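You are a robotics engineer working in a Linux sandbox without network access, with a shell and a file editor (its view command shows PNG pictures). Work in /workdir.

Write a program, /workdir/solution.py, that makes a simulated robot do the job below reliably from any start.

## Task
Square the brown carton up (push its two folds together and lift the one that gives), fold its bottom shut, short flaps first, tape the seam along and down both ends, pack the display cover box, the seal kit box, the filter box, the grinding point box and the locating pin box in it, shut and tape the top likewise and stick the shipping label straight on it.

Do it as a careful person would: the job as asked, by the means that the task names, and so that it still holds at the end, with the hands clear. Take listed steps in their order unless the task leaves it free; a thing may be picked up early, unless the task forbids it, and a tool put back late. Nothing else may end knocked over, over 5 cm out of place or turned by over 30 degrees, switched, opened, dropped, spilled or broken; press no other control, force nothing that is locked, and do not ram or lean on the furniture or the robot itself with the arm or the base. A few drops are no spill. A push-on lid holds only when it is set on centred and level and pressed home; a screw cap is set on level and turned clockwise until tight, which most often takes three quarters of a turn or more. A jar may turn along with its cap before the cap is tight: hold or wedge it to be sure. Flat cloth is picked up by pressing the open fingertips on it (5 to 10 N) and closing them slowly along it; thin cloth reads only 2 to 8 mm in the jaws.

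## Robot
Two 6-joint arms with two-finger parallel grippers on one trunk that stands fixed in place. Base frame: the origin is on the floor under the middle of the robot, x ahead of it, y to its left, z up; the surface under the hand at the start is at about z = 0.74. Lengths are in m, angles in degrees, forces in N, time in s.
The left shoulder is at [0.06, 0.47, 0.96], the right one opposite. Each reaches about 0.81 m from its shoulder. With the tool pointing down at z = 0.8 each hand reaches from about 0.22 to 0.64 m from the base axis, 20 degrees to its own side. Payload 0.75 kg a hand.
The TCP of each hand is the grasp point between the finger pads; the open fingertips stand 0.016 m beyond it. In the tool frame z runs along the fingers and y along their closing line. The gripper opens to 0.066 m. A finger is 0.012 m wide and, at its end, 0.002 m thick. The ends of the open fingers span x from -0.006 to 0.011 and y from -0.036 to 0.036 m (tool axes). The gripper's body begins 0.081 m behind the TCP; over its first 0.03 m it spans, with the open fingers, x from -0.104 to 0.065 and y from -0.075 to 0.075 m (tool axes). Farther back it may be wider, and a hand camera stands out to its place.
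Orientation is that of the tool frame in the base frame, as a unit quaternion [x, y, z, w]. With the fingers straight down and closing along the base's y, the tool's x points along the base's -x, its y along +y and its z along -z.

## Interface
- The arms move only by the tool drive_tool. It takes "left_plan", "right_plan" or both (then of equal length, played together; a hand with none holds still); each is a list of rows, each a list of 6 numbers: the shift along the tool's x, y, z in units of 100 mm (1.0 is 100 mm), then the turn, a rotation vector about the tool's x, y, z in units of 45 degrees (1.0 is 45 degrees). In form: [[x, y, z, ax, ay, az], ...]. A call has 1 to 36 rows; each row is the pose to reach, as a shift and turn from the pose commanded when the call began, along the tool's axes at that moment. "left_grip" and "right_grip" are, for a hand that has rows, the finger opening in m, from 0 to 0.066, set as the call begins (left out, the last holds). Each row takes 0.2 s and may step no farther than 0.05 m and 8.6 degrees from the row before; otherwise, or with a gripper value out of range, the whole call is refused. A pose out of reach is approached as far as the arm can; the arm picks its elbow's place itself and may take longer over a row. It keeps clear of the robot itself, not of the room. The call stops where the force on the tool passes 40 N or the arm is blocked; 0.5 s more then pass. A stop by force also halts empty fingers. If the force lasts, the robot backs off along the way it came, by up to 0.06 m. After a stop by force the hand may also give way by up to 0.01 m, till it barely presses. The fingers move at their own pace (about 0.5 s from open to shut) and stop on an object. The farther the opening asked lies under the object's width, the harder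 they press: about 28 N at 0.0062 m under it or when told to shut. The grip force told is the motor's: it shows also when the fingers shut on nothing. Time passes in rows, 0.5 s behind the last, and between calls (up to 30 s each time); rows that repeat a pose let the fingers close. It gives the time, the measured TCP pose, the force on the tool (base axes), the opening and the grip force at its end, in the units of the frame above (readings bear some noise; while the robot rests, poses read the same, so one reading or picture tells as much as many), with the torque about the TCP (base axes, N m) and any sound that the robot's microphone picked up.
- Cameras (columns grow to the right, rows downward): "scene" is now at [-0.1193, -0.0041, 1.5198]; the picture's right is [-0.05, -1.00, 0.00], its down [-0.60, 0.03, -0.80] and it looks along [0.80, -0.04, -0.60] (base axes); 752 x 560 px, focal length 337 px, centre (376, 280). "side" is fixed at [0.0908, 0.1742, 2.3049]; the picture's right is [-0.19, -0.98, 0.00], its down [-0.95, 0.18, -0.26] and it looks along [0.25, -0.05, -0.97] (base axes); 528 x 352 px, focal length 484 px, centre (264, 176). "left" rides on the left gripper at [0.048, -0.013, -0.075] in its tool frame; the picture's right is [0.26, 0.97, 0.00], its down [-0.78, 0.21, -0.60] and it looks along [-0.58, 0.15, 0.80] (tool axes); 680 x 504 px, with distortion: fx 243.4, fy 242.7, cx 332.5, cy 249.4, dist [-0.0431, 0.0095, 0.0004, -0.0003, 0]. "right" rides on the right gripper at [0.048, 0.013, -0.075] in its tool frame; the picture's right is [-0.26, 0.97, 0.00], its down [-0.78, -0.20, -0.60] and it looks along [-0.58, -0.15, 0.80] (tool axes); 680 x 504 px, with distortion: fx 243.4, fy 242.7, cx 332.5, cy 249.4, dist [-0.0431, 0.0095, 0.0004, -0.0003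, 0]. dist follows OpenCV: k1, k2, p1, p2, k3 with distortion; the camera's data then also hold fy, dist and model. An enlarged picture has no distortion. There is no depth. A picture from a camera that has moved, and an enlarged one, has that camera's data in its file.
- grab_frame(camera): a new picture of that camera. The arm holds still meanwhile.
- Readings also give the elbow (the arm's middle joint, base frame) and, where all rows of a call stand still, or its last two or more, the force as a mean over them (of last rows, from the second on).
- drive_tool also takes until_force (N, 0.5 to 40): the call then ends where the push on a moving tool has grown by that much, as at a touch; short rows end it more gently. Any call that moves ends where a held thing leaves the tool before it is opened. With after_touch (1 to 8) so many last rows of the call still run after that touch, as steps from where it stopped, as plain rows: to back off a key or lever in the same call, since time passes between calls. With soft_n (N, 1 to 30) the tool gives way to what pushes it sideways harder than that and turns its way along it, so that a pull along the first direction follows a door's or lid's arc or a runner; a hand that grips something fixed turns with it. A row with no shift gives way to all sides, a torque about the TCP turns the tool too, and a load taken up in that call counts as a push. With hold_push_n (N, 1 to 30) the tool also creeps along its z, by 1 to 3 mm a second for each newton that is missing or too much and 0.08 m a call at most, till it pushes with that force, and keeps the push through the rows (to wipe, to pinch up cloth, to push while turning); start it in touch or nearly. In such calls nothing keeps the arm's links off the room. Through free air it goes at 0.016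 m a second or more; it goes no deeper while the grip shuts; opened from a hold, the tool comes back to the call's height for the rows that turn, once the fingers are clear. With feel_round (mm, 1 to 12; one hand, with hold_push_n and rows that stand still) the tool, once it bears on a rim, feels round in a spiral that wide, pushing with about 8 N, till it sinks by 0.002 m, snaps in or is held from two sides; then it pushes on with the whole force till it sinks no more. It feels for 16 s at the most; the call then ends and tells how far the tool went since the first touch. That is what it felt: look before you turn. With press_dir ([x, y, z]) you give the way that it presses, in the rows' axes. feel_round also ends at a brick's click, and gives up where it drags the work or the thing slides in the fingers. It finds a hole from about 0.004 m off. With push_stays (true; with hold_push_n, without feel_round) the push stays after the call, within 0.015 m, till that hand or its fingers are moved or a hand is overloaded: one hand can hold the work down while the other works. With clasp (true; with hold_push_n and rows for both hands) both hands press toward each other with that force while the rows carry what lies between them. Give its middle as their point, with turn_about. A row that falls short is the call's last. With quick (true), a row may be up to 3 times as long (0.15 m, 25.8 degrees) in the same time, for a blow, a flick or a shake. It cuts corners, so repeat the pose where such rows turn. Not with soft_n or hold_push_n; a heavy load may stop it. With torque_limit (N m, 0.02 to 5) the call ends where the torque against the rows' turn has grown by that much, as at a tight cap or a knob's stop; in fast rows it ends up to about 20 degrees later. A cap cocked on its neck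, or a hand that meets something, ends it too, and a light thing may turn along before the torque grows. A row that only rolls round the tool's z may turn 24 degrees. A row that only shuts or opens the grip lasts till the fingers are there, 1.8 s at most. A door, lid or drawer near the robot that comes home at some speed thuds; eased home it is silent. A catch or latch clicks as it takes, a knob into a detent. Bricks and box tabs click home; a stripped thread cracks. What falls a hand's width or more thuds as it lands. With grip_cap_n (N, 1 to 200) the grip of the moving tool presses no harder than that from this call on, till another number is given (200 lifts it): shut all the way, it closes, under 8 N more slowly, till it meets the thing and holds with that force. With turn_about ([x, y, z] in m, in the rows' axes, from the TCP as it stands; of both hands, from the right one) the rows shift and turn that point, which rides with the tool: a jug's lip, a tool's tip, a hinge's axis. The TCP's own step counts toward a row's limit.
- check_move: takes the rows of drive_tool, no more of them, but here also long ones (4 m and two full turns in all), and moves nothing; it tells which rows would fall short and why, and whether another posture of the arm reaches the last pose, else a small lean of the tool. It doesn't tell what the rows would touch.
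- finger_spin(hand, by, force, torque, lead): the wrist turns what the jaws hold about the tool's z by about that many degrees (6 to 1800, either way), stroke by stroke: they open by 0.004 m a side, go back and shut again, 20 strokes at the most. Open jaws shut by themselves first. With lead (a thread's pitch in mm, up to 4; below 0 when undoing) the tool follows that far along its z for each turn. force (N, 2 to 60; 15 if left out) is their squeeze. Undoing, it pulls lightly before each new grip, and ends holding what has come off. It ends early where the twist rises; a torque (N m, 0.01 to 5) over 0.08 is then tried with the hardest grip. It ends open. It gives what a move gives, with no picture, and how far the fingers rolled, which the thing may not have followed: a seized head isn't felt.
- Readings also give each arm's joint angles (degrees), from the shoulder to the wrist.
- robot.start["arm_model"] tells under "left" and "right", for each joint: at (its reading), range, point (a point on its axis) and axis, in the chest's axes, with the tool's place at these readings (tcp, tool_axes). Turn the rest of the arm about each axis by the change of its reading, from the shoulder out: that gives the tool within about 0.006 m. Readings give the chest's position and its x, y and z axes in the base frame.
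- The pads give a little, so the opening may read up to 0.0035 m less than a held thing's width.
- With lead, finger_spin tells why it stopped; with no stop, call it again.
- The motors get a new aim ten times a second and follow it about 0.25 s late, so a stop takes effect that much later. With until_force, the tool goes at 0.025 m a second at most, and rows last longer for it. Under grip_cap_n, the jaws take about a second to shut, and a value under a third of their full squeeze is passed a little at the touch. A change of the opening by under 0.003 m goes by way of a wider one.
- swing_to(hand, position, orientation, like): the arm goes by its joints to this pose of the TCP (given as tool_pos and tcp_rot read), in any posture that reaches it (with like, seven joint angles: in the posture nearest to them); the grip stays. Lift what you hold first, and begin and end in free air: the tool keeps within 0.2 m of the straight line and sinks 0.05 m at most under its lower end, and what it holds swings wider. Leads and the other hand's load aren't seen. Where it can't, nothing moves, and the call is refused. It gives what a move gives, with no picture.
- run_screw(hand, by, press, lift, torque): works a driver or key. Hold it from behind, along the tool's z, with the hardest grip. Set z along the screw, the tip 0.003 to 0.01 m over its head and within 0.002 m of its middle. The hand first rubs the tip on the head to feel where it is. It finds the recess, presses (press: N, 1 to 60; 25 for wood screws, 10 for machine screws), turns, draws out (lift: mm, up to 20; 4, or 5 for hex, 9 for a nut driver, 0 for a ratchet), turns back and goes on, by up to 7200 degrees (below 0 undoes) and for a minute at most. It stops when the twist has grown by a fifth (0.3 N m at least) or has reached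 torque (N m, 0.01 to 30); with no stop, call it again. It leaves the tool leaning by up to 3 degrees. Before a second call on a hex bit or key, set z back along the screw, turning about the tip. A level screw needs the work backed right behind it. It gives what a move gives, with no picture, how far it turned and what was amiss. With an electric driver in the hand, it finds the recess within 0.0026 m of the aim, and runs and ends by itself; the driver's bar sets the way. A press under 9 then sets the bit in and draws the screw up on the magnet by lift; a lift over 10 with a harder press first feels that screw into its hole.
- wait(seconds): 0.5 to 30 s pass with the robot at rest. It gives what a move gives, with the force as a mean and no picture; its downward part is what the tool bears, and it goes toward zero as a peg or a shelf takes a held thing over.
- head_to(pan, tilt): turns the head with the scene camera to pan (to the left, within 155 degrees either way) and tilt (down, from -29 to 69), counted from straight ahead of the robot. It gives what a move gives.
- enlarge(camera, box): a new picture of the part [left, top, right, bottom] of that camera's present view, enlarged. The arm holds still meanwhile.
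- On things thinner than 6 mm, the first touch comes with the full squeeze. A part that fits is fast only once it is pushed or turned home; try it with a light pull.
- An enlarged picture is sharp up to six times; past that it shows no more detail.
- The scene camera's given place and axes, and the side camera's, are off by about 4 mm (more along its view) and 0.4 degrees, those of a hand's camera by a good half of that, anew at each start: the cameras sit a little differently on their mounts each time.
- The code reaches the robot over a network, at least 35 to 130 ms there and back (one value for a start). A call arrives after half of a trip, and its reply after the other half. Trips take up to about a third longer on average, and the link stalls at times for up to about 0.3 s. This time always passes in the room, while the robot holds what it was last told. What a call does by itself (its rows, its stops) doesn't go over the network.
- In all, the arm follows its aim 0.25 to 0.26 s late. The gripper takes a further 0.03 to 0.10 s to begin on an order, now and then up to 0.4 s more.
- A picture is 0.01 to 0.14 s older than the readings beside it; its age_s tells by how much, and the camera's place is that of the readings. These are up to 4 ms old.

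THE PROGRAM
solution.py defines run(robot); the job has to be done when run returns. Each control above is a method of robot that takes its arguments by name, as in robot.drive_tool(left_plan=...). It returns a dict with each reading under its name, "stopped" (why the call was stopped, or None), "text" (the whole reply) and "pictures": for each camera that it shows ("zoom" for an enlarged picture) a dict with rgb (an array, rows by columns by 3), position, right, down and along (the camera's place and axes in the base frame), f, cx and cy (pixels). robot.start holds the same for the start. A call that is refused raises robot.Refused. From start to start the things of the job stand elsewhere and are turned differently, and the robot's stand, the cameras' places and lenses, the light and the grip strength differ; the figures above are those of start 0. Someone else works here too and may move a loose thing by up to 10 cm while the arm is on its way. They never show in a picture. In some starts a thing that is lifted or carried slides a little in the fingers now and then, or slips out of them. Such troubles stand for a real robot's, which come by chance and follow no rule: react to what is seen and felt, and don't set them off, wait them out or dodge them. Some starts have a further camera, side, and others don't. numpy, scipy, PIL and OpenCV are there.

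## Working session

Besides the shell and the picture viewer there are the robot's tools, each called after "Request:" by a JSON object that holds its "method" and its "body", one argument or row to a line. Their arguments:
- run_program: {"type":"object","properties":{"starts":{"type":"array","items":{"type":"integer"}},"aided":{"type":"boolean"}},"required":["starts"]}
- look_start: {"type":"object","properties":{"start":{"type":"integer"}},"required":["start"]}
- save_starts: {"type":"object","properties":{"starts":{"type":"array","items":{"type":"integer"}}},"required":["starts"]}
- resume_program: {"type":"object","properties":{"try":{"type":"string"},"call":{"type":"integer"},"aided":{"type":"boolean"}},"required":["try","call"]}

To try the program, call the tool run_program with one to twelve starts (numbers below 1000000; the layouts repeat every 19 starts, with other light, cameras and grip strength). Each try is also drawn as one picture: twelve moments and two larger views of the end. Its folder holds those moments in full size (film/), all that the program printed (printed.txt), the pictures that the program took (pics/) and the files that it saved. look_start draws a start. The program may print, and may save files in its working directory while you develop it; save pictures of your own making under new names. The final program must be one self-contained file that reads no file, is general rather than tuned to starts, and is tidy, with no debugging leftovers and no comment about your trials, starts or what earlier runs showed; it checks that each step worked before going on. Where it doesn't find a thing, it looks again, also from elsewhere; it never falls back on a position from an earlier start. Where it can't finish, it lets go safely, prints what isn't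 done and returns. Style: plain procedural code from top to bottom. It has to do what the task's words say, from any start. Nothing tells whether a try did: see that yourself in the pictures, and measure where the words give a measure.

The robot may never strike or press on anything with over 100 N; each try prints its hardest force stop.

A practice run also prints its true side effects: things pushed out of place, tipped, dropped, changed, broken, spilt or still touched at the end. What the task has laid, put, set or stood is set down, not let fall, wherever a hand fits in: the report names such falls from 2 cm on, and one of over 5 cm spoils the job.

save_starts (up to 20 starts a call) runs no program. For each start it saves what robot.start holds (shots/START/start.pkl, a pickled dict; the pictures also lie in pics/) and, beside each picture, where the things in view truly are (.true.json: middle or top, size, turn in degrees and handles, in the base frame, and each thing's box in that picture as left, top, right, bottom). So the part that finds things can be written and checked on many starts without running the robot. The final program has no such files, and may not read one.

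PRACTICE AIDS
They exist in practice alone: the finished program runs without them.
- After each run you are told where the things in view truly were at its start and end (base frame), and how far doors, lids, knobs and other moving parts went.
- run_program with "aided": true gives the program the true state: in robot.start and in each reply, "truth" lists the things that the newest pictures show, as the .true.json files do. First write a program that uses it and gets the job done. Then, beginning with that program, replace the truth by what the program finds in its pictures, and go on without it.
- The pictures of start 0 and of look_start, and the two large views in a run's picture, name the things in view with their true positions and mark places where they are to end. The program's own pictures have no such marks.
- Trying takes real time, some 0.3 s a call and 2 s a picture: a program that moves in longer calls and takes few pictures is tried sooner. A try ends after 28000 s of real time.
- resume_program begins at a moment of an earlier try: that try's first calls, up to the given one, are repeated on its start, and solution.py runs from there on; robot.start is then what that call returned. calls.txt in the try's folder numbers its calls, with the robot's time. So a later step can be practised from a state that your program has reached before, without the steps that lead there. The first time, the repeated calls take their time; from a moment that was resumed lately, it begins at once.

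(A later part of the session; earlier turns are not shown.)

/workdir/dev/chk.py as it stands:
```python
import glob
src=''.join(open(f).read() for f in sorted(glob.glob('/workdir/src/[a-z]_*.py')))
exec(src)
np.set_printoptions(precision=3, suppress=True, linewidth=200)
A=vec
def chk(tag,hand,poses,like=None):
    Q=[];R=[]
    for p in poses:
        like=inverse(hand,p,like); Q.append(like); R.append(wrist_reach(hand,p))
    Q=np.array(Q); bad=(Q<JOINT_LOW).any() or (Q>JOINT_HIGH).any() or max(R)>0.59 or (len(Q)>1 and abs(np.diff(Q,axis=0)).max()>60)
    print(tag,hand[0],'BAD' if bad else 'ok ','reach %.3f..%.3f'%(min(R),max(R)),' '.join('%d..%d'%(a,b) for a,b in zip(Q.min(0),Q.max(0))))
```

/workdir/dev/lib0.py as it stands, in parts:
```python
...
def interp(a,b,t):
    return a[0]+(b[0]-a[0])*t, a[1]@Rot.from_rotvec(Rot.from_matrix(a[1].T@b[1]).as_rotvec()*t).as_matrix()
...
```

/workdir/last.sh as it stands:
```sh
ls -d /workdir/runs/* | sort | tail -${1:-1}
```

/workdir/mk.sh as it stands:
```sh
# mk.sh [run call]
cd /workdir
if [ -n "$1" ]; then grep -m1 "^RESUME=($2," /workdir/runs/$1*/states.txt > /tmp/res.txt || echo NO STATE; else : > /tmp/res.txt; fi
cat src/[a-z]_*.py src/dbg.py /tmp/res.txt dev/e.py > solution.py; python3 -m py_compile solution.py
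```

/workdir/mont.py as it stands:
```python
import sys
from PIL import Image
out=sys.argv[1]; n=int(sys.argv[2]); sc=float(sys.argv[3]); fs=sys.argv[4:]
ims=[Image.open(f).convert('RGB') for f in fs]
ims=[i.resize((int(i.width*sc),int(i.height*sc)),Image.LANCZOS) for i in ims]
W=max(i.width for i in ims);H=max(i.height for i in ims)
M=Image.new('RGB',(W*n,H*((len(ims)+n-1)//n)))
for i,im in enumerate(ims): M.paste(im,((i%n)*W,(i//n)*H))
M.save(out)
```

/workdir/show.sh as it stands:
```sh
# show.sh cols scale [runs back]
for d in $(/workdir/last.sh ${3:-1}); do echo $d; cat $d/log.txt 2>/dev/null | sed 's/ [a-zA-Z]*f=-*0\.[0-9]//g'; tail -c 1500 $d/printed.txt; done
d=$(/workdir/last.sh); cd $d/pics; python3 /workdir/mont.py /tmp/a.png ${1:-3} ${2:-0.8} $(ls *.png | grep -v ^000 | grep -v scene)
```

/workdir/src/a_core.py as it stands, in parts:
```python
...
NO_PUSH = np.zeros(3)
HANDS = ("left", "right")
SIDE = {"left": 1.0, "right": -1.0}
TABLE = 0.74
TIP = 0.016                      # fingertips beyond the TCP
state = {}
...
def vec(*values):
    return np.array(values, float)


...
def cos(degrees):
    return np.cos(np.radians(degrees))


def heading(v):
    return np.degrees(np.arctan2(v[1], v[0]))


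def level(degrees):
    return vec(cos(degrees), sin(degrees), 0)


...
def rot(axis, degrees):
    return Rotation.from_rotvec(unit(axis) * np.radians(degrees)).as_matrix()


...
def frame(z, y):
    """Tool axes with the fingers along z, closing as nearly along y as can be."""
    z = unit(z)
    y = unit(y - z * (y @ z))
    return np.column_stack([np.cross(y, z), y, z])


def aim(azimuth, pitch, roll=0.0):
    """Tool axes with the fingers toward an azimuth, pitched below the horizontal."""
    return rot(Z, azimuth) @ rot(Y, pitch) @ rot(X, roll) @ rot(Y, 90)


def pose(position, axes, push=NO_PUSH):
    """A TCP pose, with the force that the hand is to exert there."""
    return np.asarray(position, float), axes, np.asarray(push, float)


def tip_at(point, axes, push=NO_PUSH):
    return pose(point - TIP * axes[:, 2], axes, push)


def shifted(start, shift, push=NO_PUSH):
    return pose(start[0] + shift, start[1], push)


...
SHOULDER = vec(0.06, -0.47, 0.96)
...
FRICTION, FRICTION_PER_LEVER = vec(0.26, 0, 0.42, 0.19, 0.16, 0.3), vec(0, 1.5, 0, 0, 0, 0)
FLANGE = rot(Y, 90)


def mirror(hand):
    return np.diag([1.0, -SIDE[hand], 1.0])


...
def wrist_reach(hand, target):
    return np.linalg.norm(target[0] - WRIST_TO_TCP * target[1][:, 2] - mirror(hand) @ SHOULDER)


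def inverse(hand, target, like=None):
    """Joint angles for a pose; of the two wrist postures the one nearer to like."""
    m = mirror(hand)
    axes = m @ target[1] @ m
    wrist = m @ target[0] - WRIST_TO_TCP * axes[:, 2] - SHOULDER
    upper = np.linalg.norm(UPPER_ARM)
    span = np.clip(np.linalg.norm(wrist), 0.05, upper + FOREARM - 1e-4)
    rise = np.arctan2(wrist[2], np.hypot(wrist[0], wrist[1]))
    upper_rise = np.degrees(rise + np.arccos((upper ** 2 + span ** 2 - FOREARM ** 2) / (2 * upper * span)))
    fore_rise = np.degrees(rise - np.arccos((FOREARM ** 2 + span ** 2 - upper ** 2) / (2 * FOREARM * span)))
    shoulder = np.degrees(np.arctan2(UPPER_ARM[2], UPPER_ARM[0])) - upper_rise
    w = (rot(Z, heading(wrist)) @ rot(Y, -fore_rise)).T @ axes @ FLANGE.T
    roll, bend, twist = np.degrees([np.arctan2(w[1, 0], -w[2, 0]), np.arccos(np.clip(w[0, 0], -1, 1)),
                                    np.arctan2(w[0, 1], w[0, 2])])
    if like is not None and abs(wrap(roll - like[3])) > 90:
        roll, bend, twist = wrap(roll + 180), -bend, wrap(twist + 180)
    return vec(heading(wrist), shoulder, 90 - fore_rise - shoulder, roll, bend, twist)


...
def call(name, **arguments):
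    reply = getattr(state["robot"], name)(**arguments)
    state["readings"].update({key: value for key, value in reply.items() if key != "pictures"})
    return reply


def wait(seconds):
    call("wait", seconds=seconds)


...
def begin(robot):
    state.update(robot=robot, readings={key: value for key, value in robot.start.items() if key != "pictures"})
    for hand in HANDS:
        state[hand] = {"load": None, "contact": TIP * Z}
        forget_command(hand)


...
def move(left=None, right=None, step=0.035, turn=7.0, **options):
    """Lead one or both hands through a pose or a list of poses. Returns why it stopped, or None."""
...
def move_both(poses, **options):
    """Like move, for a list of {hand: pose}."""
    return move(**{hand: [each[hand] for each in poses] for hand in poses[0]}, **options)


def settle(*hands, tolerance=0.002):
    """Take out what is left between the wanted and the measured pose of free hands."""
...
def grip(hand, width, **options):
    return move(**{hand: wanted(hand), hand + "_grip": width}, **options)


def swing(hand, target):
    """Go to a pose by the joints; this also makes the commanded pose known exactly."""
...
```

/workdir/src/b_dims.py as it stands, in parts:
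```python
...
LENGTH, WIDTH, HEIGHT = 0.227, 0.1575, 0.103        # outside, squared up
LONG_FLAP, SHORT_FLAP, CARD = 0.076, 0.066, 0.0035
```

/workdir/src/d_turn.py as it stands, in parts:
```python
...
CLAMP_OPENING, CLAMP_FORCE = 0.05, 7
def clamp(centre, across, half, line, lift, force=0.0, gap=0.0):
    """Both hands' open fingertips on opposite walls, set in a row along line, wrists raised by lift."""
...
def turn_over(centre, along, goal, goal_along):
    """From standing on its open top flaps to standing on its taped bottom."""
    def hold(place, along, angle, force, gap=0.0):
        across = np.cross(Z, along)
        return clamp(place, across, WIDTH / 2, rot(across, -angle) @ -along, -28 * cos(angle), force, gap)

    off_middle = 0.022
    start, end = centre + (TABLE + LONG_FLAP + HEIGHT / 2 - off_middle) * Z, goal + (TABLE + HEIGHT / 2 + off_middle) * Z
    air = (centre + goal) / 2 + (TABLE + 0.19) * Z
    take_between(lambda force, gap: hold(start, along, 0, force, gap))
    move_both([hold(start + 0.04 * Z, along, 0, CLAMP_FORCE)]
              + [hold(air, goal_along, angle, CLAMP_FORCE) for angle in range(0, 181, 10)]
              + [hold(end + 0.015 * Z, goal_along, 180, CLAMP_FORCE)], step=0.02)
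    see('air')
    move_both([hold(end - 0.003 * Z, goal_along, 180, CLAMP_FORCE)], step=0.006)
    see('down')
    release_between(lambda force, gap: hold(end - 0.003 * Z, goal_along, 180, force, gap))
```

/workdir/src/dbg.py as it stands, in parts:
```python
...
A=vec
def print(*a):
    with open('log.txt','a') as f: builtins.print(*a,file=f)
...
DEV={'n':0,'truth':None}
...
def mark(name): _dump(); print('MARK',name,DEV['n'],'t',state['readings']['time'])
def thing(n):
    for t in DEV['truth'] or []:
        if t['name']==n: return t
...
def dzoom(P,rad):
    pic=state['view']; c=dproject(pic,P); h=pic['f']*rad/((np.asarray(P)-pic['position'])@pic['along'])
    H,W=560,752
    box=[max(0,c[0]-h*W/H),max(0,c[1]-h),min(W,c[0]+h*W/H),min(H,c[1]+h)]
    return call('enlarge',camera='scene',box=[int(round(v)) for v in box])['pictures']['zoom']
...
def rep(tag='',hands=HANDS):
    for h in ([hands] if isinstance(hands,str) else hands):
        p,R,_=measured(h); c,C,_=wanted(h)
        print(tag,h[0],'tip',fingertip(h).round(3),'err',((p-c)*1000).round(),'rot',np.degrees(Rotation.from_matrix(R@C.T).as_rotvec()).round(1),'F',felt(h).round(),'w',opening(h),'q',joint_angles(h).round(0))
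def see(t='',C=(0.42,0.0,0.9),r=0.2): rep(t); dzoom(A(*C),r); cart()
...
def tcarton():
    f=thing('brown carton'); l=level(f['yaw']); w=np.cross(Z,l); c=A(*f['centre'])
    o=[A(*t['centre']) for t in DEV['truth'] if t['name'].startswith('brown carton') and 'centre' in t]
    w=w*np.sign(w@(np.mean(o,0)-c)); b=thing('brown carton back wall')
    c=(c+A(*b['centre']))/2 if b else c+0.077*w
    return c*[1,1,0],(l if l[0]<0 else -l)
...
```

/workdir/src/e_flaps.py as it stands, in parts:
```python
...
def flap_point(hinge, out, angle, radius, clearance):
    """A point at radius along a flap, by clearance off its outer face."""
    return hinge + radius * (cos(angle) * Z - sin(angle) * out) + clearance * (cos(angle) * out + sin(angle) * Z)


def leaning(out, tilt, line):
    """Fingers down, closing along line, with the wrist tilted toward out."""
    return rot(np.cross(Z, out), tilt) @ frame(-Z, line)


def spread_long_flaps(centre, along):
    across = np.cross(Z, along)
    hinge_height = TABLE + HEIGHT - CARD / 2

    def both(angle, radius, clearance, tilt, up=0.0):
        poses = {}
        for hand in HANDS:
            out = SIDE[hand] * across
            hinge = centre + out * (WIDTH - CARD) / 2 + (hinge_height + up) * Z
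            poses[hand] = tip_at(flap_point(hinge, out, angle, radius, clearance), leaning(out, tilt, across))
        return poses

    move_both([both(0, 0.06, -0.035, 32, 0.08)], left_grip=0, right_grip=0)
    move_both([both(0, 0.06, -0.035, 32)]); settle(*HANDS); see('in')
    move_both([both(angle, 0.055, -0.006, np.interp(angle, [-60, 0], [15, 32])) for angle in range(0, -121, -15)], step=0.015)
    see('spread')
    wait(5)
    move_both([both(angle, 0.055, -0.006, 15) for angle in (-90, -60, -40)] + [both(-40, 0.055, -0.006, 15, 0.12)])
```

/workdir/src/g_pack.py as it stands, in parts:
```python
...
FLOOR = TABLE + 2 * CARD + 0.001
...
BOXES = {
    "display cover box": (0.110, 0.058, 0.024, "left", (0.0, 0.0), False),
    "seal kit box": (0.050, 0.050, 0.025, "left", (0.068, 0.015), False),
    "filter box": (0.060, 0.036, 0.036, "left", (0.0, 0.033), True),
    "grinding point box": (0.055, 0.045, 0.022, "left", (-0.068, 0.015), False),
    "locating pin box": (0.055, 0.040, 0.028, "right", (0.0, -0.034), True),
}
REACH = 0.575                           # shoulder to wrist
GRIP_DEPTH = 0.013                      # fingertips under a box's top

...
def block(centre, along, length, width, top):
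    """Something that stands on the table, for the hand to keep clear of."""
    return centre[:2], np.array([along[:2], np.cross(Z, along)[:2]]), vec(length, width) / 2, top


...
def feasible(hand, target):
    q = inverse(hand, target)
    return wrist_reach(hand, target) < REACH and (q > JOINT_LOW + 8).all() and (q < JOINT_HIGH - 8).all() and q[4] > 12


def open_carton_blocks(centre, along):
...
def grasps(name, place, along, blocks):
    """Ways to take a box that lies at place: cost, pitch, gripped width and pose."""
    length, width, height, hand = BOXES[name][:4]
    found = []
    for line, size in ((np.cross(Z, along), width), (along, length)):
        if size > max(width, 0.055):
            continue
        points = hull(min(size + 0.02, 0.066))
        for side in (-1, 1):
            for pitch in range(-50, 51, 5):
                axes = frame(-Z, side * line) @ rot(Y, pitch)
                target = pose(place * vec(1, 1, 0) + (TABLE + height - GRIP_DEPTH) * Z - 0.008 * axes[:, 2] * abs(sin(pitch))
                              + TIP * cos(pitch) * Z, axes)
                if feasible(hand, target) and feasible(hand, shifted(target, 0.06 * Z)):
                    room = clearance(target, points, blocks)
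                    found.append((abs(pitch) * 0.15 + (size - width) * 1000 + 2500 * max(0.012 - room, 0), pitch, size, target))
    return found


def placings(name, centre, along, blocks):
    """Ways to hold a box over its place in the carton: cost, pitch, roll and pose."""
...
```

View /tmp/a.png

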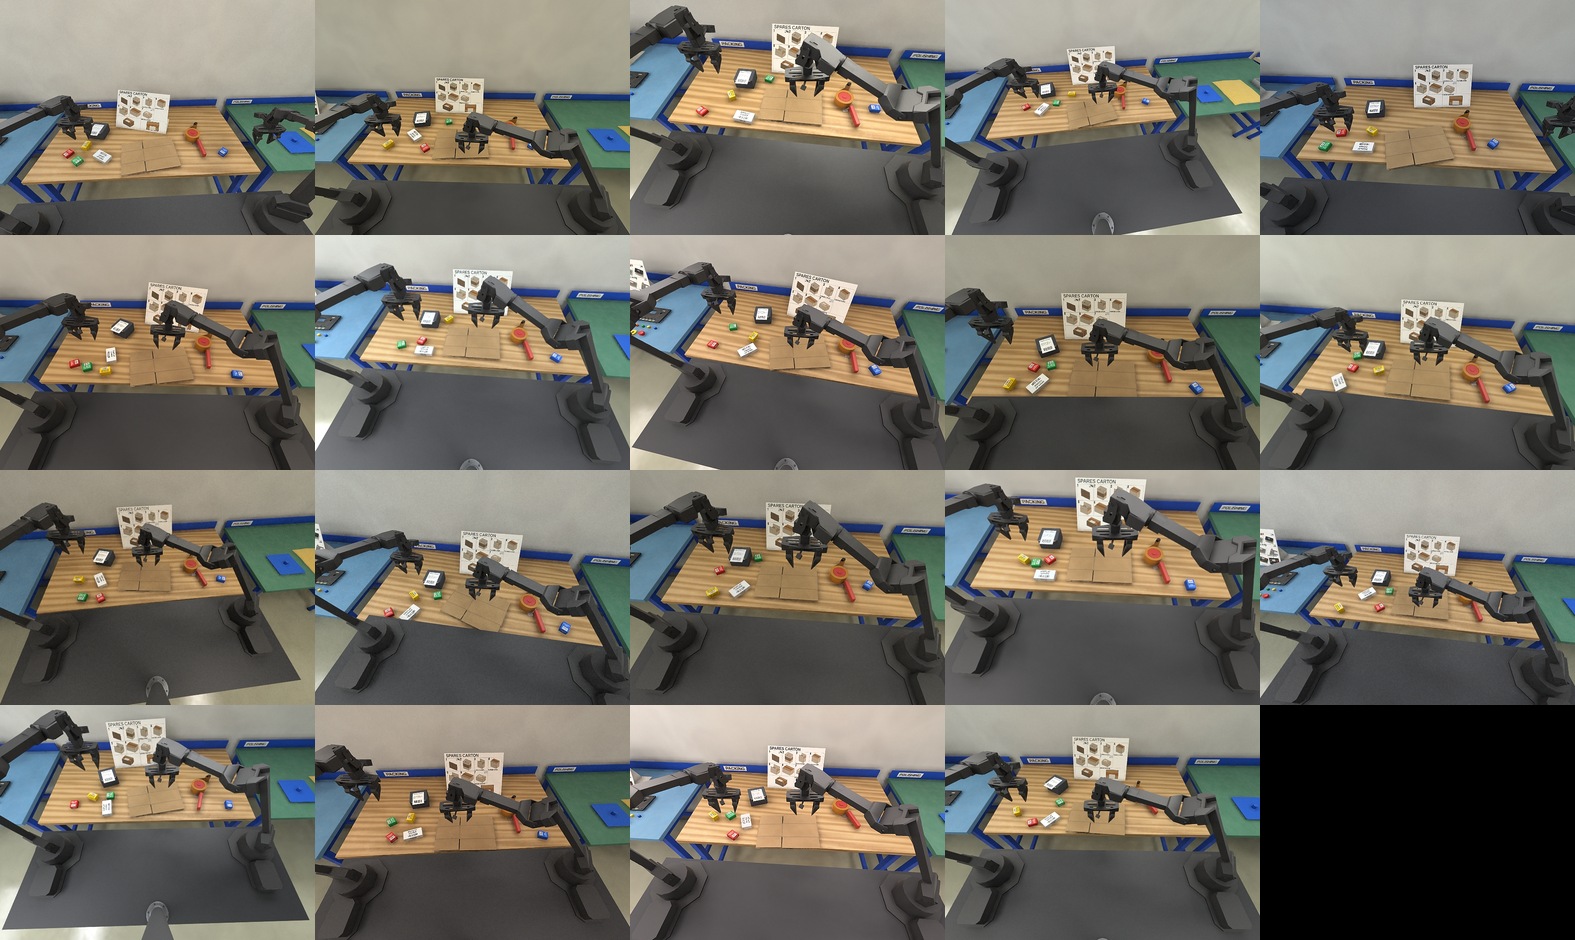

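```bash
cd /workdir; python3 - <<'E'
s=open('src/a_core.py').read()
s=s.replace('''def inverse(hand''','''def within_reach(hand, target):
    """The pose, leaned about its fingertips toward the shoulder as far as the arm needs."""
    tip = target[0] + TIP * target[1][:, 2]
    axis = np.cross(-target[1][:, 2], mirror(hand) @ SHOULDER - tip)
    for lean in range(60):
        leaned = tip_at(tip, rot(axis, lean) @ target[1], target[2])
        if wrist_reach(hand, leaned) < REACH:
            break
    return leaned


def easy_line(hand, point, line):
    """Of a line's two directions, the one that twists the wrist less."""
    return line if np.cross(Z, point - mirror(hand) @ SHOULDER) @ line > 0 else -line


def inverse(hand''')
s=s.replace("FLANGE = rot(Y, 90)","FLANGE = rot(Y, 90)\nREACH = 0.575                                       # shoulder to wrist, elbow still bent")
open('src/a_core.py','w').write(s)
s=open('src/g_pack.py').read()
s=s.replace("REACH = 0.575                           # shoulder to wrist\n","")
a=s.index("                target = pose(place * vec"); b=s.index("                if feasible(hand, target) and")
s=s[:a]+"                target = tip_at(place + (TABLE + height - GRIP_DEPTH) * Z + 0.008 * axes[:, 2] * vec(1, 1, 0), axes)\n"+s[b:]
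s+='''

def plan_transfer(name, place, lying, others, centre, along, inside):
    """The best pair of a grasp and a hold over the box's place in the carton."""
    takes, puts = grasps(name, place, lying, others), placings(name, centre, along, inside)
    pairs = [(take[0] + put[0] + 0.05 * (put[2] ** 2 + (take[1] - put[1]) ** 2), take, put) for take in takes for put in puts]
    return min(pairs, key=lambda pair: pair[0], default=None)


def pack_box(name, centre, along, inside):
    length, width, height, hand, (ahead, aside), stacked = BOXES[name]
    place, lying, others = locate_box(name)
    cost, (_, pitch, size, take), (_, put_pitch, roll, put) = plan_transfer(name, place, lying, others, centre, along, inside)
    print(name, 'cost %.0f' % cost, pitch, put_pitch, roll, size)
    travel = TABLE + HEIGHT + SHORT_FLAP + 0.05

    def over(target, height):
        return within_reach(hand, shifted(target, (height - target[0][2]) * Z))

    swing(hand, over(take, TABLE + 0.16))
    move(**{hand: shifted(take, 0.04 * Z), hand + "_grip": min(size + 0.02, 0.066)})
    settle(hand)
    move(**{hand: take}, step=0.015)
    grip(hand, 0); rep('grip', hand)
    middle = shifted(put, -ahead * along * 0.6 - aside * np.cross(Z, along) * 0.4)
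    move(**{hand: [shifted(take, 0.04 * Z), over(take, travel)]}); rep('up', hand)
    swing(hand, over(middle, travel + 0.01))
    lift = 0.008 if stacked or not ahead else 0.032
    move(**{hand: [over(middle, TABLE + HEIGHT), shifted(middle, lift * Z), shifted(put, lift * Z)]}, step=0.02)
    settle(hand)
    move(**{hand: put}, until_force=15); rep('put', hand); dzoom(centre+0.82*Z,0.16)
    grip(hand, min(size + 0.008, 0.066))
    move(**{hand: [shifted(put, 0.03 * Z), shifted(middle, 0.045 * Z), over(middle, travel)]}, step=0.025)
    inside.append(block(centre + ahead * along + aside * np.cross(Z, along), np.cross(Z, along), length, width,
                        FLOOR + height + stacked * 0.024))
'''
open('src/g_pack.py','w').write(s)
s=open('src/e_flaps.py').read()
s=s[:s.index('def spread_long_flaps')]+'''def on_flaps(middle, out, half, angle, radius, clearance, tilts, push=NO_PUSH):
    """Both hands' shut fingertips at two opposite flaps; out points to the left hand's, middle lies between the hinges."""
    poses = {}
    for hand, tilt in zip(HANDS, np.broadcast_to(tilts, 2)):
        outward = SIDE[hand] * out
        hinge = middle + outward * (half - CARD / 2)
        axes = leaning(outward, tilt, easy_line(hand, hinge, out))
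        poses[hand] = within_reach(hand, tip_at(flap_point(hinge, outward, angle, radius, clearance), axes, push))
    return poses


def raised(poses, by):
    return {hand: within_reach(hand, shifted(target, by * Z)) for hand, target in poses.items()}


def come_down(poses, height):
    for hand in HANDS:
        swing(hand, raised(poses, height)[hand])
    move_both([poses], left_grip=0, right_grip=0)
    settle(*HANDS)


def fold_short_flaps(centre, along, top, tilts):
    """Bend both far in, so that they spring back to about level."""
    middle = centre + (top - 1.5 * CARD) * Z

    def at(angle, clearance=0.0055):
        tilt = [np.interp(angle, [0, 60, 155], [start, start - 5, 8]) for start in tilts]
        return on_flaps(middle + np.interp(angle, [0, 100], [0.006, 0.002]) * Z, -along, LENGTH / 2, angle,
                        np.interp(angle, [90, 155], [0.045, 0.042]), clearance, tilt)

    come_down(at(0, 0.035), 0.07)
    move_both([at(angle) for angle in (0, 20, 40, 60, 80, 100, 115, 130, 145, 155)], step=0.015); see('155')
    wait(15)
    move_both([at(angle) for angle in (130, 100, 70)] + [raised(at(70), 0.1)])


def spread_long_flaps(centre, along):
    middle = centre + (TABLE + HEIGHT - CARD / 2) * Z

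    def at(angle, clearance=-0.006):
        return on_flaps(middle, np.cross(Z, along), WIDTH / 2, angle, 0.055, clearance, np.interp(angle, [-60, 0], [15, 32]))

    come_down(at(0, -0.035), 0.08)
    move_both([at(angle) for angle in range(0, -121, -15)], step=0.015)
    wait(3)
    move_both([at(angle) for angle in (-90, -60, -40)] + [raised(at(-40), 0.1)])


def fold_long_flaps(centre, along, top, start):
    """Shut both from the angle start, and leave the left hand pressing on both."""
    across = np.cross(Z, along)
    middle = centre + (top - CARD / 2) * Z

    def at(angle, radius=0.05, push=NO_PUSH):
        return on_flaps(middle + np.interp(angle, [-60, 0, 90], [0, 0.006, 0]) * Z, across, WIDTH / 2, angle, radius, 0.0055, 45, push)

    come_down(at(start - 35, 0.09 if start else 0.06), 0.09); see('pre')
    move_both([at(angle) for angle in np.linspace(start, 90, 2 + int(90 - start) // 15)] + [at(90, push=-5 * Z)], step=0.015); see('90')
    axes, point = aim(heading(along) - 35, 50), centre + top * Z - 0.075 * along
    move(left=[shifted(at(90)["left"], 0.008 * Z), tip_at(point + 0.025 * across + 0.014 * Z, axes)], step=0.015)
    move(left=[tip_at(point + 0.014 * Z, axes), tip_at(point + 0.003 * Z, axes, -14 * Z)], left_grip=0.066, step=0.008)
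    move(right=[shifted(at(90)["right"], 0.03 * Z), shifted(at(90)["right"], 0.1 * Z - 0.1 * Y)])
'''
open('src/e_flaps.py','w').write(s)
s=open('src/d_turn.py').read()
s=s.replace("    see('air')\n","").replace("    see('down')\n","")
open('src/d_turn.py','w').write(s)
E
cat > dev/e.py <<'E'
def locate_box(name):
    call('grab_frame',camera='scene'); t=thing(name) or state['seen'][name]
    for o in DEV['truth']: state['seen'][o['name']]=o
    others=[block(A(*o['centre']),level(o['yaw']),o['size'][0],o['size'][1],o['centre'][2]+o['size'][2]/2) for n,o in state['seen'].items() if (n in BOXES or n=='label feeder') and n!=name and 'size' in o]
    return A(*t['centre'][:2],0),level(t['yaw']+(90 if t['size'][1]>t['size'][0] else 0)),others
def run(robot):
    begin(robot); C=A(0.3975,-0.038,0); al=level(-15); V=(0.4,0.0,0.85)
    state['seen']={o['name']:o for o in DEV['truth'] or []}
    turn_over(C,al,A(0.39,0.01,0),level(-25)); see('flipped',V); mark('flipped')
    C,t=tcarton(); print(C,t)
    spread_long_flaps(C,-t); see('off',V); mark('spread')
    C,t=tcarton(); inside=open_carton_blocks(C,-t)
    swing('right',pose(A(0.35,-0.35,1.0),frame(-Z,Y)))
    for n in BOXES:
        if n.startswith('loc'): swing('left',pose(A(0.35,0.35,1.0),frame(-Z,Y)))
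        pack_box(n,C,-t,inside)
    swing('right',pose(A(0.35,-0.35,1.0),frame(-Z,Y))); see('packed',(0.4,0,0.8),0.15); mark('packed')
    for n in BOXES: o=thing(n); print(n,o and ((A(*o['centre'])-C)@-t,(A(*o['centre'])-C)@np.cross(Z,-t),o['centre'][2],o['yaw'],o['tilt']))
    C,t=tcarton(); fold_short_flaps(C,-t,TABLE+HEIGHT,(35,15)); see('short',V); mark('short')
    C,t=tcarton(); fold_long_flaps(C,-t,TABLE+HEIGHT,-68); see('long',V); mark('long')
E
./mk.sh 041 165
```

```text
(no output)
```

Request:
{"method": "resume_program", "body": {
  "try": "041_start2",
  "call": 165,
  "aided": true
}}

```text
start 2: the program crashed; ended at 242 s after 19 calls; force stops 2, the hardest at 46 N; side effects: pk carton back bottom is still touched; pk carton front bottom is still touched; picture: runs/044_start2/film.png
truly, at the start (base frame, m): brown carton middle [0.465, 0.125, 0.742], turned -90.0 degrees; display cover box middle [0.344, 0.31, 0.752], turned -98.0 degrees; brown carton inside top [0.42, 0.125, 0.818], turned -90.0 degrees; seal kit box middle [0.67, 0.221, 0.752], turned -18.0 degrees; filter box middle [0.489, 0.428, 0.758], turned -147.0 degrees; grinding point box middle [0.357, 0.568, 0.751], turned 152.0 degrees; locating pin box middle [0.484, -0.443, 0.754], turned -180.0 degrees; shipping label middle [0.6, 0.37, 0.815], turned -90.0 degrees; brown carton back bottom flap middle [0.376, -0.025, 0.751], turned to 0.0 degrees (shut 90.0, open 0.0); brown carton back wall middle [0.465, -0.025, 0.751], turned to 178.0 degrees (shut 90.0, open 0.0); brown carton front bottom flap middle [0.376, 0.125, 0.742], turned to 0.0 degrees (shut 90.0, open 0.0); brown carton left bottom flap middle [0.38, 0.16, 0.748], turned to 0.0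 degrees (shut 90.0, open 0.0); brown carton left wall middle [0.465, 0.16, 0.748], turned to 2.0 degrees (shut 90.0, open 0.0); brown carton back top flap middle [0.554, -0.025, 0.751], turned to 0.0 degrees (shut 90.0, open 0.0); label feeder middle [0.626, 0.37, 0.777], turned -90.0 degrees; brown carton front top flap middle [0.554, 0.125, 0.742], turned to 0.0 degrees (shut 90.0, open 0.0)
truly, at the end (base frame, m): brown carton middle [0.226, -0.215, 0.842], turned -172.0 degrees; display cover box middle [0.344, 0.31, 0.752], turned -98.0 degrees; brown carton inside top [0.183, -0.138, 0.831], turned -172.0 degrees; seal kit box middle [0.67, 0.221, 0.752], turned -18.0 degrees; filter box middle [0.489, 0.428, 0.758], turned -147.0 degrees; grinding point box middle [0.357, 0.568, 0.751], turned 152.0 degrees; locating pin box middle [0.484, -0.443, 0.754], turned -180.0 degrees; shipping label middle [0.6, 0.37, 0.815], turned -90.0 degrees; brown carton front top flap middle [0.311, -0.215, 0.87], turned to -0.6 degrees (shut 90.0, open 0.0); brown carton back top flap middle [0.311, -0.06, 0.87], turned to -1.1 degrees (shut 90.0, open 0.0); brown carton back wall middle [0.226, -0.061, 0.842], turned to 87.6 degrees (shut 90.0, open 0.0); brown carton right top flap middle [0.273, -0.142, 0.966], turned to 13.3 degrees (shut 90.0, open 0.0); brown carton right wall middle [0.191, -0.142, 0.948], turned to 92.4 degrees (shut 90.0, open 0.0); brown carton right bottom flap middle [0.159, -0.142, 0.897], turned to 89.9 degrees (shut 90.0, open 0.0); brown carton back bottom flap middle [0.179, -0.099, 0.824], turned to 90.1 degrees (shut 90.0, open 0.0); red tape gun middle [0.495, -0.27, 0.769], turned 16.0 degrees
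truly, parts that move: brown carton back bottom flap turns from 90 (shut) to 0 (open) degrees: 0 at the start, 0 to 90.3 on the way, 90.1 at the end; brown carton back wall turns from 90 (shut) to 0 (open) degrees: 178 at the start, 87.5 to 178 on the way, 87.6 at the end; brown carton front bottom flap turns from 90 (shut) to 0 (open) degrees: 0 at the start, 0 to 90.2 on the way, 90.2 at the end; brown carton left bottom flap turns from 90 (shut) to 0 (open) degrees: 0 at the start, 0 to 90 on the way, 89.9 at the end; brown carton left wall turns from 90 (shut) to 0 (open) degrees: 2 at the start, 2 to 91.4 on the way, 91.4 at the end; brown carton back top flap turns from 90 (shut) to 0 (open) degrees: 0 at the start, -1.1 to 0 on the way, -1.1 at the end; brown carton front top flap turns from 90 (shut) to 0 (open) degrees: 0 at the start, -0.6 to 1.1 on the way, -0.6 at the end; brown carton right bottom flap turns from 90 (shut) to 0 (open) degrees: 90.4 at the start, 89.9 to 90.4 on the way, 89.9 at the end
Traceback (most recent call last):
  File "solution.py", line 805, in run
    pack_box(n,C,-t,inside)
    ~~~~~~~~^^^^^^^^^^^^^^^
  File "solution.py", line 677, in pack_box
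    cost, (_, pitch, size, take), (_, put_pitch, roll, put) = plan_transfer(name, place, lying, others, centre, along, inside)
    ^^^^^^^^^^^^^^^^^^^^^^^^^^^^^^^^^^^^^^^^^^^^^^^^^^^^^^^
TypeError: cannot unpack non-iterable NoneType object
```

```bash
cd /workdir; ./show.sh 4 0.52 | cut -c1-170 | grep -v "^\(flipped\|off\|packed\|short\)"
```

```text
/workdir/runs/044_start2
  SHORT 170 ['right hand out of reach, approached as far as the arm can: row 12 (row 12: joint 4 at its end (1 is at the shoulder); short by 0.003 m and 6.0 degrees)']
STOP 171 drive_tool stopped in row 9 (left hand): the arm was blocked (hand on something outside); the commanded pose is now the measured one
  SHORT 171 ['stopped in row 9 (left hand): the arm was blocked (hand on something outside); the commanded pose is now the measured one']
 C=([0.341, -0.042, 0.854], -116.0, 89) Fbf=90.2 bbf=90.2 bw=88.6 rbf=89.9 rw=91.4
MARK flipped 175 t 225.0
[0.374  0.0275 0.    ] [-0.4384 -0.8988  0.    ]
STOP 178 drive_tool stopped in row 3 (left hand): the force on the tool passed its limit at 46 N (the readings are from after the stop); the commanded pose is now the mea
  SHORT 178 ['stopped in row 3 (left hand): the force on the tool passed its limit at 46 N (the readings are from after the stop); the commanded pose is now the measured 
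STOP 179 drive_tool stopped in row 8 (right hand): the force on the tool passed its limit at 40 N (the readings are from after the stop); the commanded pose is now the me
  SHORT 179 ['stopped in row 8 (right hand): the force on the tool passed its limit at 40 N (the readings are from after the stop); the commanded pose is now the measured
 C=([0.226, -0.215, 0.842], -172.0, 88) bbf=90.1 btf=-1.1 bw=87.6 ltf=1.2 rbf=89.9 rtf=13.3 rw=92.4
MARK spread 182 t 239.5
Traceback (most recent call last):
  File "solution.py", line 805, in run
    pack_box(n,C,-t,inside)
    ~~~~~~~~^^^^^^^^^^^^^^^
  File "solution.py", line 677, in pack_box
    cost, (_, pitch, size, take), (_, put_pitch, roll, put) = plan_transfer(name, place, lying, others, centre, along, inside)
    ^^^^^^^^^^^^^^^^^^^^^^^^^^^^^^^^^^^^^^^^^^^^^^^^^^^^^^^
TypeError: cannot unpack non-iterable NoneType object
```

View /tmp/a.png

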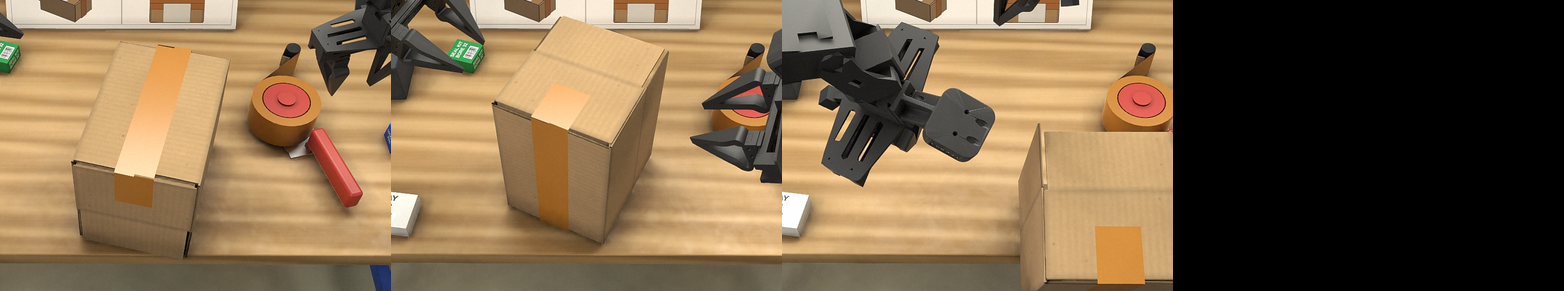

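```bash
cd /workdir; cat > /tmp/t.py <<'E'
exec(open('/workdir/dev/chk.py').read())
def path(C,yaw,G,gyaw,line,flip):
    P=[]
    def hold(p,y,a):
        al=level(y); ac=np.cross(Z,al); return clamp(p,ac,WIDTH/2,rot(ac,flip*a)@al*line,line*28*cos(a))
    P=[hold(C+0.845*Z,yaw,0),hold(C+0.885*Z,yaw,0)]+[hold((C+G)/2+0.93*Z,gyaw,a) for a in range(0,181,10)]+[hold(G+z*Z,gyaw,180) for z in (0.88,0.81)]
    return P
for x,yaw in ((0.37,-30),(0.43,-22),(0.37,-22)):
  for flip in (1,-1):
    for line in (1,-1):
      P=path(A(x,-0.03,0),yaw,A(x,0.01,0),-25,line,flip)
      for h in HANDS:
        for like in (None,A(0,0,0,-60,0,0)):
          if h=='left' and like is not None: continue
          Q=[];l=like
          for p in P: l=inverse(h,p[h],l); Q.append(l)
          Q=np.unwrap(np.array(Q),period=360,axis=0)
          if abs(Q[:,3:]).max()<175: print(x,yaw,'flip',flip,'line',line,h,'flipped' if like is not None else '',' '.join('%d..%d'%(a,b) for a,b in zip(Q.min(0)[3:],Q.max(0)[3:])),'endx',P[-1][h][1][2,0].round(1))
E
python3 /tmp/t.py
```

```text
0.37 -30 flip 1 line 1 left  64..95 65..95 -119..66 endx 0.9
0.37 -30 flip 1 line -1 right flipped -58..9 -72..-22 -173..29 endx -0.9
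0.37 -30 flip -1 line 1 right flipped -58..9 -72..-22 -172..29 endx 0.9
0.37 -30 flip -1 line -1 left  64..95 65..95 -130..66 endx -0.9
0.43 -22 flip 1 line 1 left  62..91 69..101 -115..73 endx 0.9
0.43 -22 flip 1 line -1 right flipped -70..-4 -68..-23 -155..43 endx -0.9
0.43 -22 flip -1 line 1 right flipped -70..-4 -68..-23 -164..43 endx 0.9
0.43 -22 flip -1 line -1 left  62..91 69..101 -121..73 endx -0.9
0.37 -22 flip 1 line 1 left  64..95 65..95 -123..66 endx 0.9
0.37 -22 flip 1 line -1 right flipped -58..9 -72..-22 -164..29 endx -0.9
0.37 -22 flip -1 line 1 right flipped -58..9 -72..-22 -172..29 endx 0.9
0.37 -22 flip -1 line -1 left  64..95 65..95 -130..66 endx -0.9
```

```bash
cd /workdir; cat > /tmp/t.py <<'E'
exec(open('/workdir/dev/chk.py').read())
def path(C,yaw,G,gyaw,ayaw,ay,off,lift):
    def hold(p,y,a):
        al=level(y); ac=np.cross(Z,al); return clamp(p,ac,WIDTH/2,rot(ac,-a-off)@-al,-lift*cos(a))
    air=A(C[0],ay,0.93)
    return [hold(C+0.845*Z,yaw,0),hold(C+0.885*Z,yaw,0)]+[hold(air,ayaw,a) for a in range(0,181,10)]+[hold(G+z*Z,gyaw,180) for z in (0.85,0.81)]
for ayaw,ay,off,lift in ((-5,0,0,28),(-5,0,-20,28),(-5,0,-20,35),(0,0.03,-20,30)):
  for x,yaw in ((0.37,-32),(0.43,-22)):
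      P=path(A(x,-0.03,0),yaw,A(x,0.01,0),-25,ayaw,ay,off,lift)
      for h in HANDS: chk('%d %.2f %d %d | %.2f %d'%(ayaw,ay,off,lift,x,yaw),h,[p[h] for p in P]); 
      print('   ',inverse('right',P[0]['right']).round(),inverse('right',P[-1]['right']).round())
E
python3 /tmp/t.py
```

```text
-5 0.00 0 28 | 0.37 -32 l ok  reach 0.336..0.529 26..32 16..51 69..123 64..120 47..79 -130..65
-5 0.00 0 28 | 0.37 -32 r BAD reach 0.265..0.385 28..51 10..29 112..139 88..171 31..74 -172..55
    [ 52.  19. 139. 171.  40.   4.] [  50.   29.  130.  160.   42. -172.]
-5 0.00 0 28 | 0.43 -22 l ok  reach 0.388..0.533 22..28 24..55 67..111 64..113 49..81 -121..69
-5 0.00 0 28 | 0.43 -22 r ok  reach 0.326..0.438 24..42 17..35 98..126 81..147 33..74 -164..61
    [ 35.  25. 126. 131.  40.  25.] [  42.   33.  121.  147.   38. -164.]
-5 0.00 -20 28 | 0.37 -32 l ok  reach 0.350..0.563 25..31 19..59 54..120 61..114 52..91 -106..89
-5 0.00 -20 28 | 0.37 -32 r ok  reach 0.272..0.401 27..44 12..31 108..137 84..148 37..77 -142..78
    [ 44.  21. 138. 149.  45.  35.] [  44.   31.  128.  140.   47. -143.]
-5 0.00 -20 28 | 0.43 -22 l ok  reach 0.403..0.568 22..27 26..63 52..107 61..107 55..89 -96..93
-5 0.00 -20 28 | 0.43 -22 r ok  reach 0.346..0.455 23..37 20..37 93..121 78..127 40..77 -133..84
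    [ 30.  28. 122. 113.  47.  54.] [  37.   35.  117.  127.   44. -133.]
-5 0.00 -20 35 | 0.37 -32 l ok  reach 0.345..0.572 25..32 16..59 49..121 54..115 46..92 -101..93
-5 0.00 -20 35 | 0.37 -32 r ok  reach 0.285..0.420 26..43 9..32 103..135 73..136 29..78 -131..89
    [ 43.  18. 135. 136.  35.  46.] [  44.   29.  125.  128.   38. -131.]
-5 0.00 -20 35 | 0.43 -22 l ok  reach 0.397..0.578 22..28 23..63 46..109 55..108 49..90 -91..98
-5 0.00 -20 35 | 0.43 -22 r ok  reach 0.357..0.474 23..37 18..39 88..119 68..124 35..79 -120..94
    [ 30.  26. 118. 100.  42.  67.] [  37.   33.  114.  114.   37. -120.]
0 0.03 -20 30 | 0.37 -32 l ok  reach 0.313..0.565 22..30 13..59 53..129 59..118 48..91 -104..90
0 0.03 -20 30 | 0.37 -32 r BAD reach 0.275..0.445 29..43 11..36 96..137 77..145 35..78 -139..85
    [ 44.  20. 137. 146.  42.  37.] [  44.   31.  127.  137.   44. -140.]
0 0.03 -20 30 | 0.43 -22 l ok  reach 0.366..0.570 19..27 20..63 50..116 59..112 51..89 -94..94
0 0.03 -20 30 | 0.43 -22 r ok  reach 0.350..0.497 26..37 20..43 80..120 72..123 38..79 -130..91
    [ 30.  27. 121. 110.  45.  58.] [  37.   34.  116.  124.   42. -130.]
```

```bash
cd /workdir; python3 - <<'E'
s=open('src/d_turn.py').read()
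s=s.replace("rot(across, -angle) @ -along, -28 * cos(angle)","rot(across, 20 - angle) @ -along, -30 * cos(angle)")
s=s.replace("[hold(air, goal_along, angle, CLAMP_FORCE) for","[hold(air, level(-5), angle, CLAMP_FORCE) for")
s=s.replace("[hold(end + 0.015 * Z, goal_along, 180, CLAMP_FORCE)]","[hold(end + 0.03 * Z, goal_along, 180, CLAMP_FORCE)]")
open('src/d_turn.py','w').write(s)
E
./mk.sh 041 165
```

```text
(no output)
```

Request:
{"method": "resume_program", "body": {
  "try": "041_start2",
  "call": 165,
  "aided": true
}}

```text
start 2: the program ran to its end; ended at 385 s after 108 calls; force stops 0; side effects: none; picture: runs/045_start2/film.png
truly, at the start (base frame, m): brown carton middle [0.465, 0.125, 0.742], turned -90.0 degrees; display cover box middle [0.344, 0.31, 0.752], turned -98.0 degrees; brown carton inside top [0.42, 0.125, 0.818], turned -90.0 degrees; seal kit box middle [0.67, 0.221, 0.752], turned -18.0 degrees; filter box middle [0.489, 0.428, 0.758], turned -147.0 degrees; grinding point box middle [0.357, 0.568, 0.751], turned 152.0 degrees; locating pin box middle [0.484, -0.443, 0.754], turned -180.0 degrees; shipping label middle [0.6, 0.37, 0.815], turned -90.0 degrees; brown carton back bottom flap middle [0.376, -0.025, 0.751], turned to 0.0 degrees (shut 90.0, open 0.0); brown carton back wall middle [0.465, -0.025, 0.751], turned to 178.0 degrees (shut 90.0, open 0.0); brown carton front bottom flap middle [0.376, 0.125, 0.742], turned to 0.0 degrees (shut 90.0, open 0.0); brown carton left bottom flap middle [0.38, 0.16, 0.748], turned to 0.0 degrees (shut 90.0, open 0.0); brown carton left wall middle [0.465, 0.16, 0.748], turned to 2.0 degrees (shut 90.0, open 0.0); brown carton back top flap middle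 [0.554, -0.025, 0.751], turned to 0.0 degrees (shut 90.0, open 0.0); label feeder middle [0.626, 0.37, 0.777], turned -90.0 degrees; brown carton front top flap middle [0.554, 0.125, 0.742], turned to 0.0 degrees (shut 90.0, open 0.0)
truly, at the end (base frame, m): brown carton middle [0.313, -0.02, 0.792], turned 148.0 degrees; display cover box middle [0.357, 0.041, 0.755], turned 57.0 degrees; seal kit box middle [0.418, 0.023, 0.76], turned -34.0 degrees; filter box middle [0.357, 0.087, 0.785], turned -120.0 degrees; grinding point box middle [0.307, 0.094, 0.758], turned 55.0 degrees; locating pin box middle [0.336, 0.032, 0.781], turned 154.0 degrees; shipping label middle [0.6, 0.37, 0.815], turned -90.0 degrees; brown carton back top flap middle [0.412, 0.131, 0.87], turned to -44.5 degrees (shut 90.0, open 0.0); brown carton right top flap middle [0.292, 0.083, 0.846], turned to 79.7 degrees (shut 90.0, open 0.0); brown carton right wall middle [0.261, 0.104, 0.792], turned to 91.4 degrees (shut 90.0, open 0.0); brown carton back wall middle [0.398, 0.108, 0.792], turned to 88.6 degrees (shut 90.0, open 0.0); brown carton right bottom flap middle [0.293, 0.083, 0.745], turned to 89.7 degrees (shut 90.0, open 0.0); brown carton front top flap middle [0.297, -0.045, 0.867], turned to -50.7 degrees (shut 90.0, open 0.0); brown carton back bottom flap middle [0.378, 0.076, 0.742], turned to 90.0 degrees (shut 90.0, open 0.0); brown carton left top flap middle [0.445, -0.012, 0.877], turned to 10.1 degrees (shut 90.0, open 0.0); brown carton front bottom flap middle [0.333, 0.013, 0.742], turned to 90.0 degrees (shut 90.0, open 0.0)
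truly, parts that move: brown carton back bottom flap turns from 90 (shut) to 0 (open) degrees: 0 at the start, 0 to 90.3 on the way, 90 at the end; brown carton back wall turns from 90 (shut) to 0 (open) degrees: 178 at the start, 88.6 to 178 on the way, 88.6 at the end; brown carton front bottom flap turns from 90 (shut) to 0 (open) degrees: 0 at the start, 0 to 90.2 on the way, 90 at the end; brown carton left bottom flap turns from 90 (shut) to 0 (open) degrees: 0 at the start, 0 to 90 on the way, 89.7 at the end; brown carton left wall turns from 90 (shut) to 0 (open) degrees: 2 at the start, 2 to 91.4 on the way, 91.4 at the end; brown carton back top flap turns from 90 (shut) to 0 (open) degrees: 0 at the start, -114.9 to 0 on the way, -44.5 at the end; brown carton front top flap turns from 90 (shut) to 0 (open) degrees: 0 at the start, -117.5 to 1.1 on the way, -50.7 at the end; brown carton right bottom flap turns from 90 (shut) to 0 (open) degrees: 90.4 at the start, 89.7 to 90.4 on the way, 89.7 at the end
```

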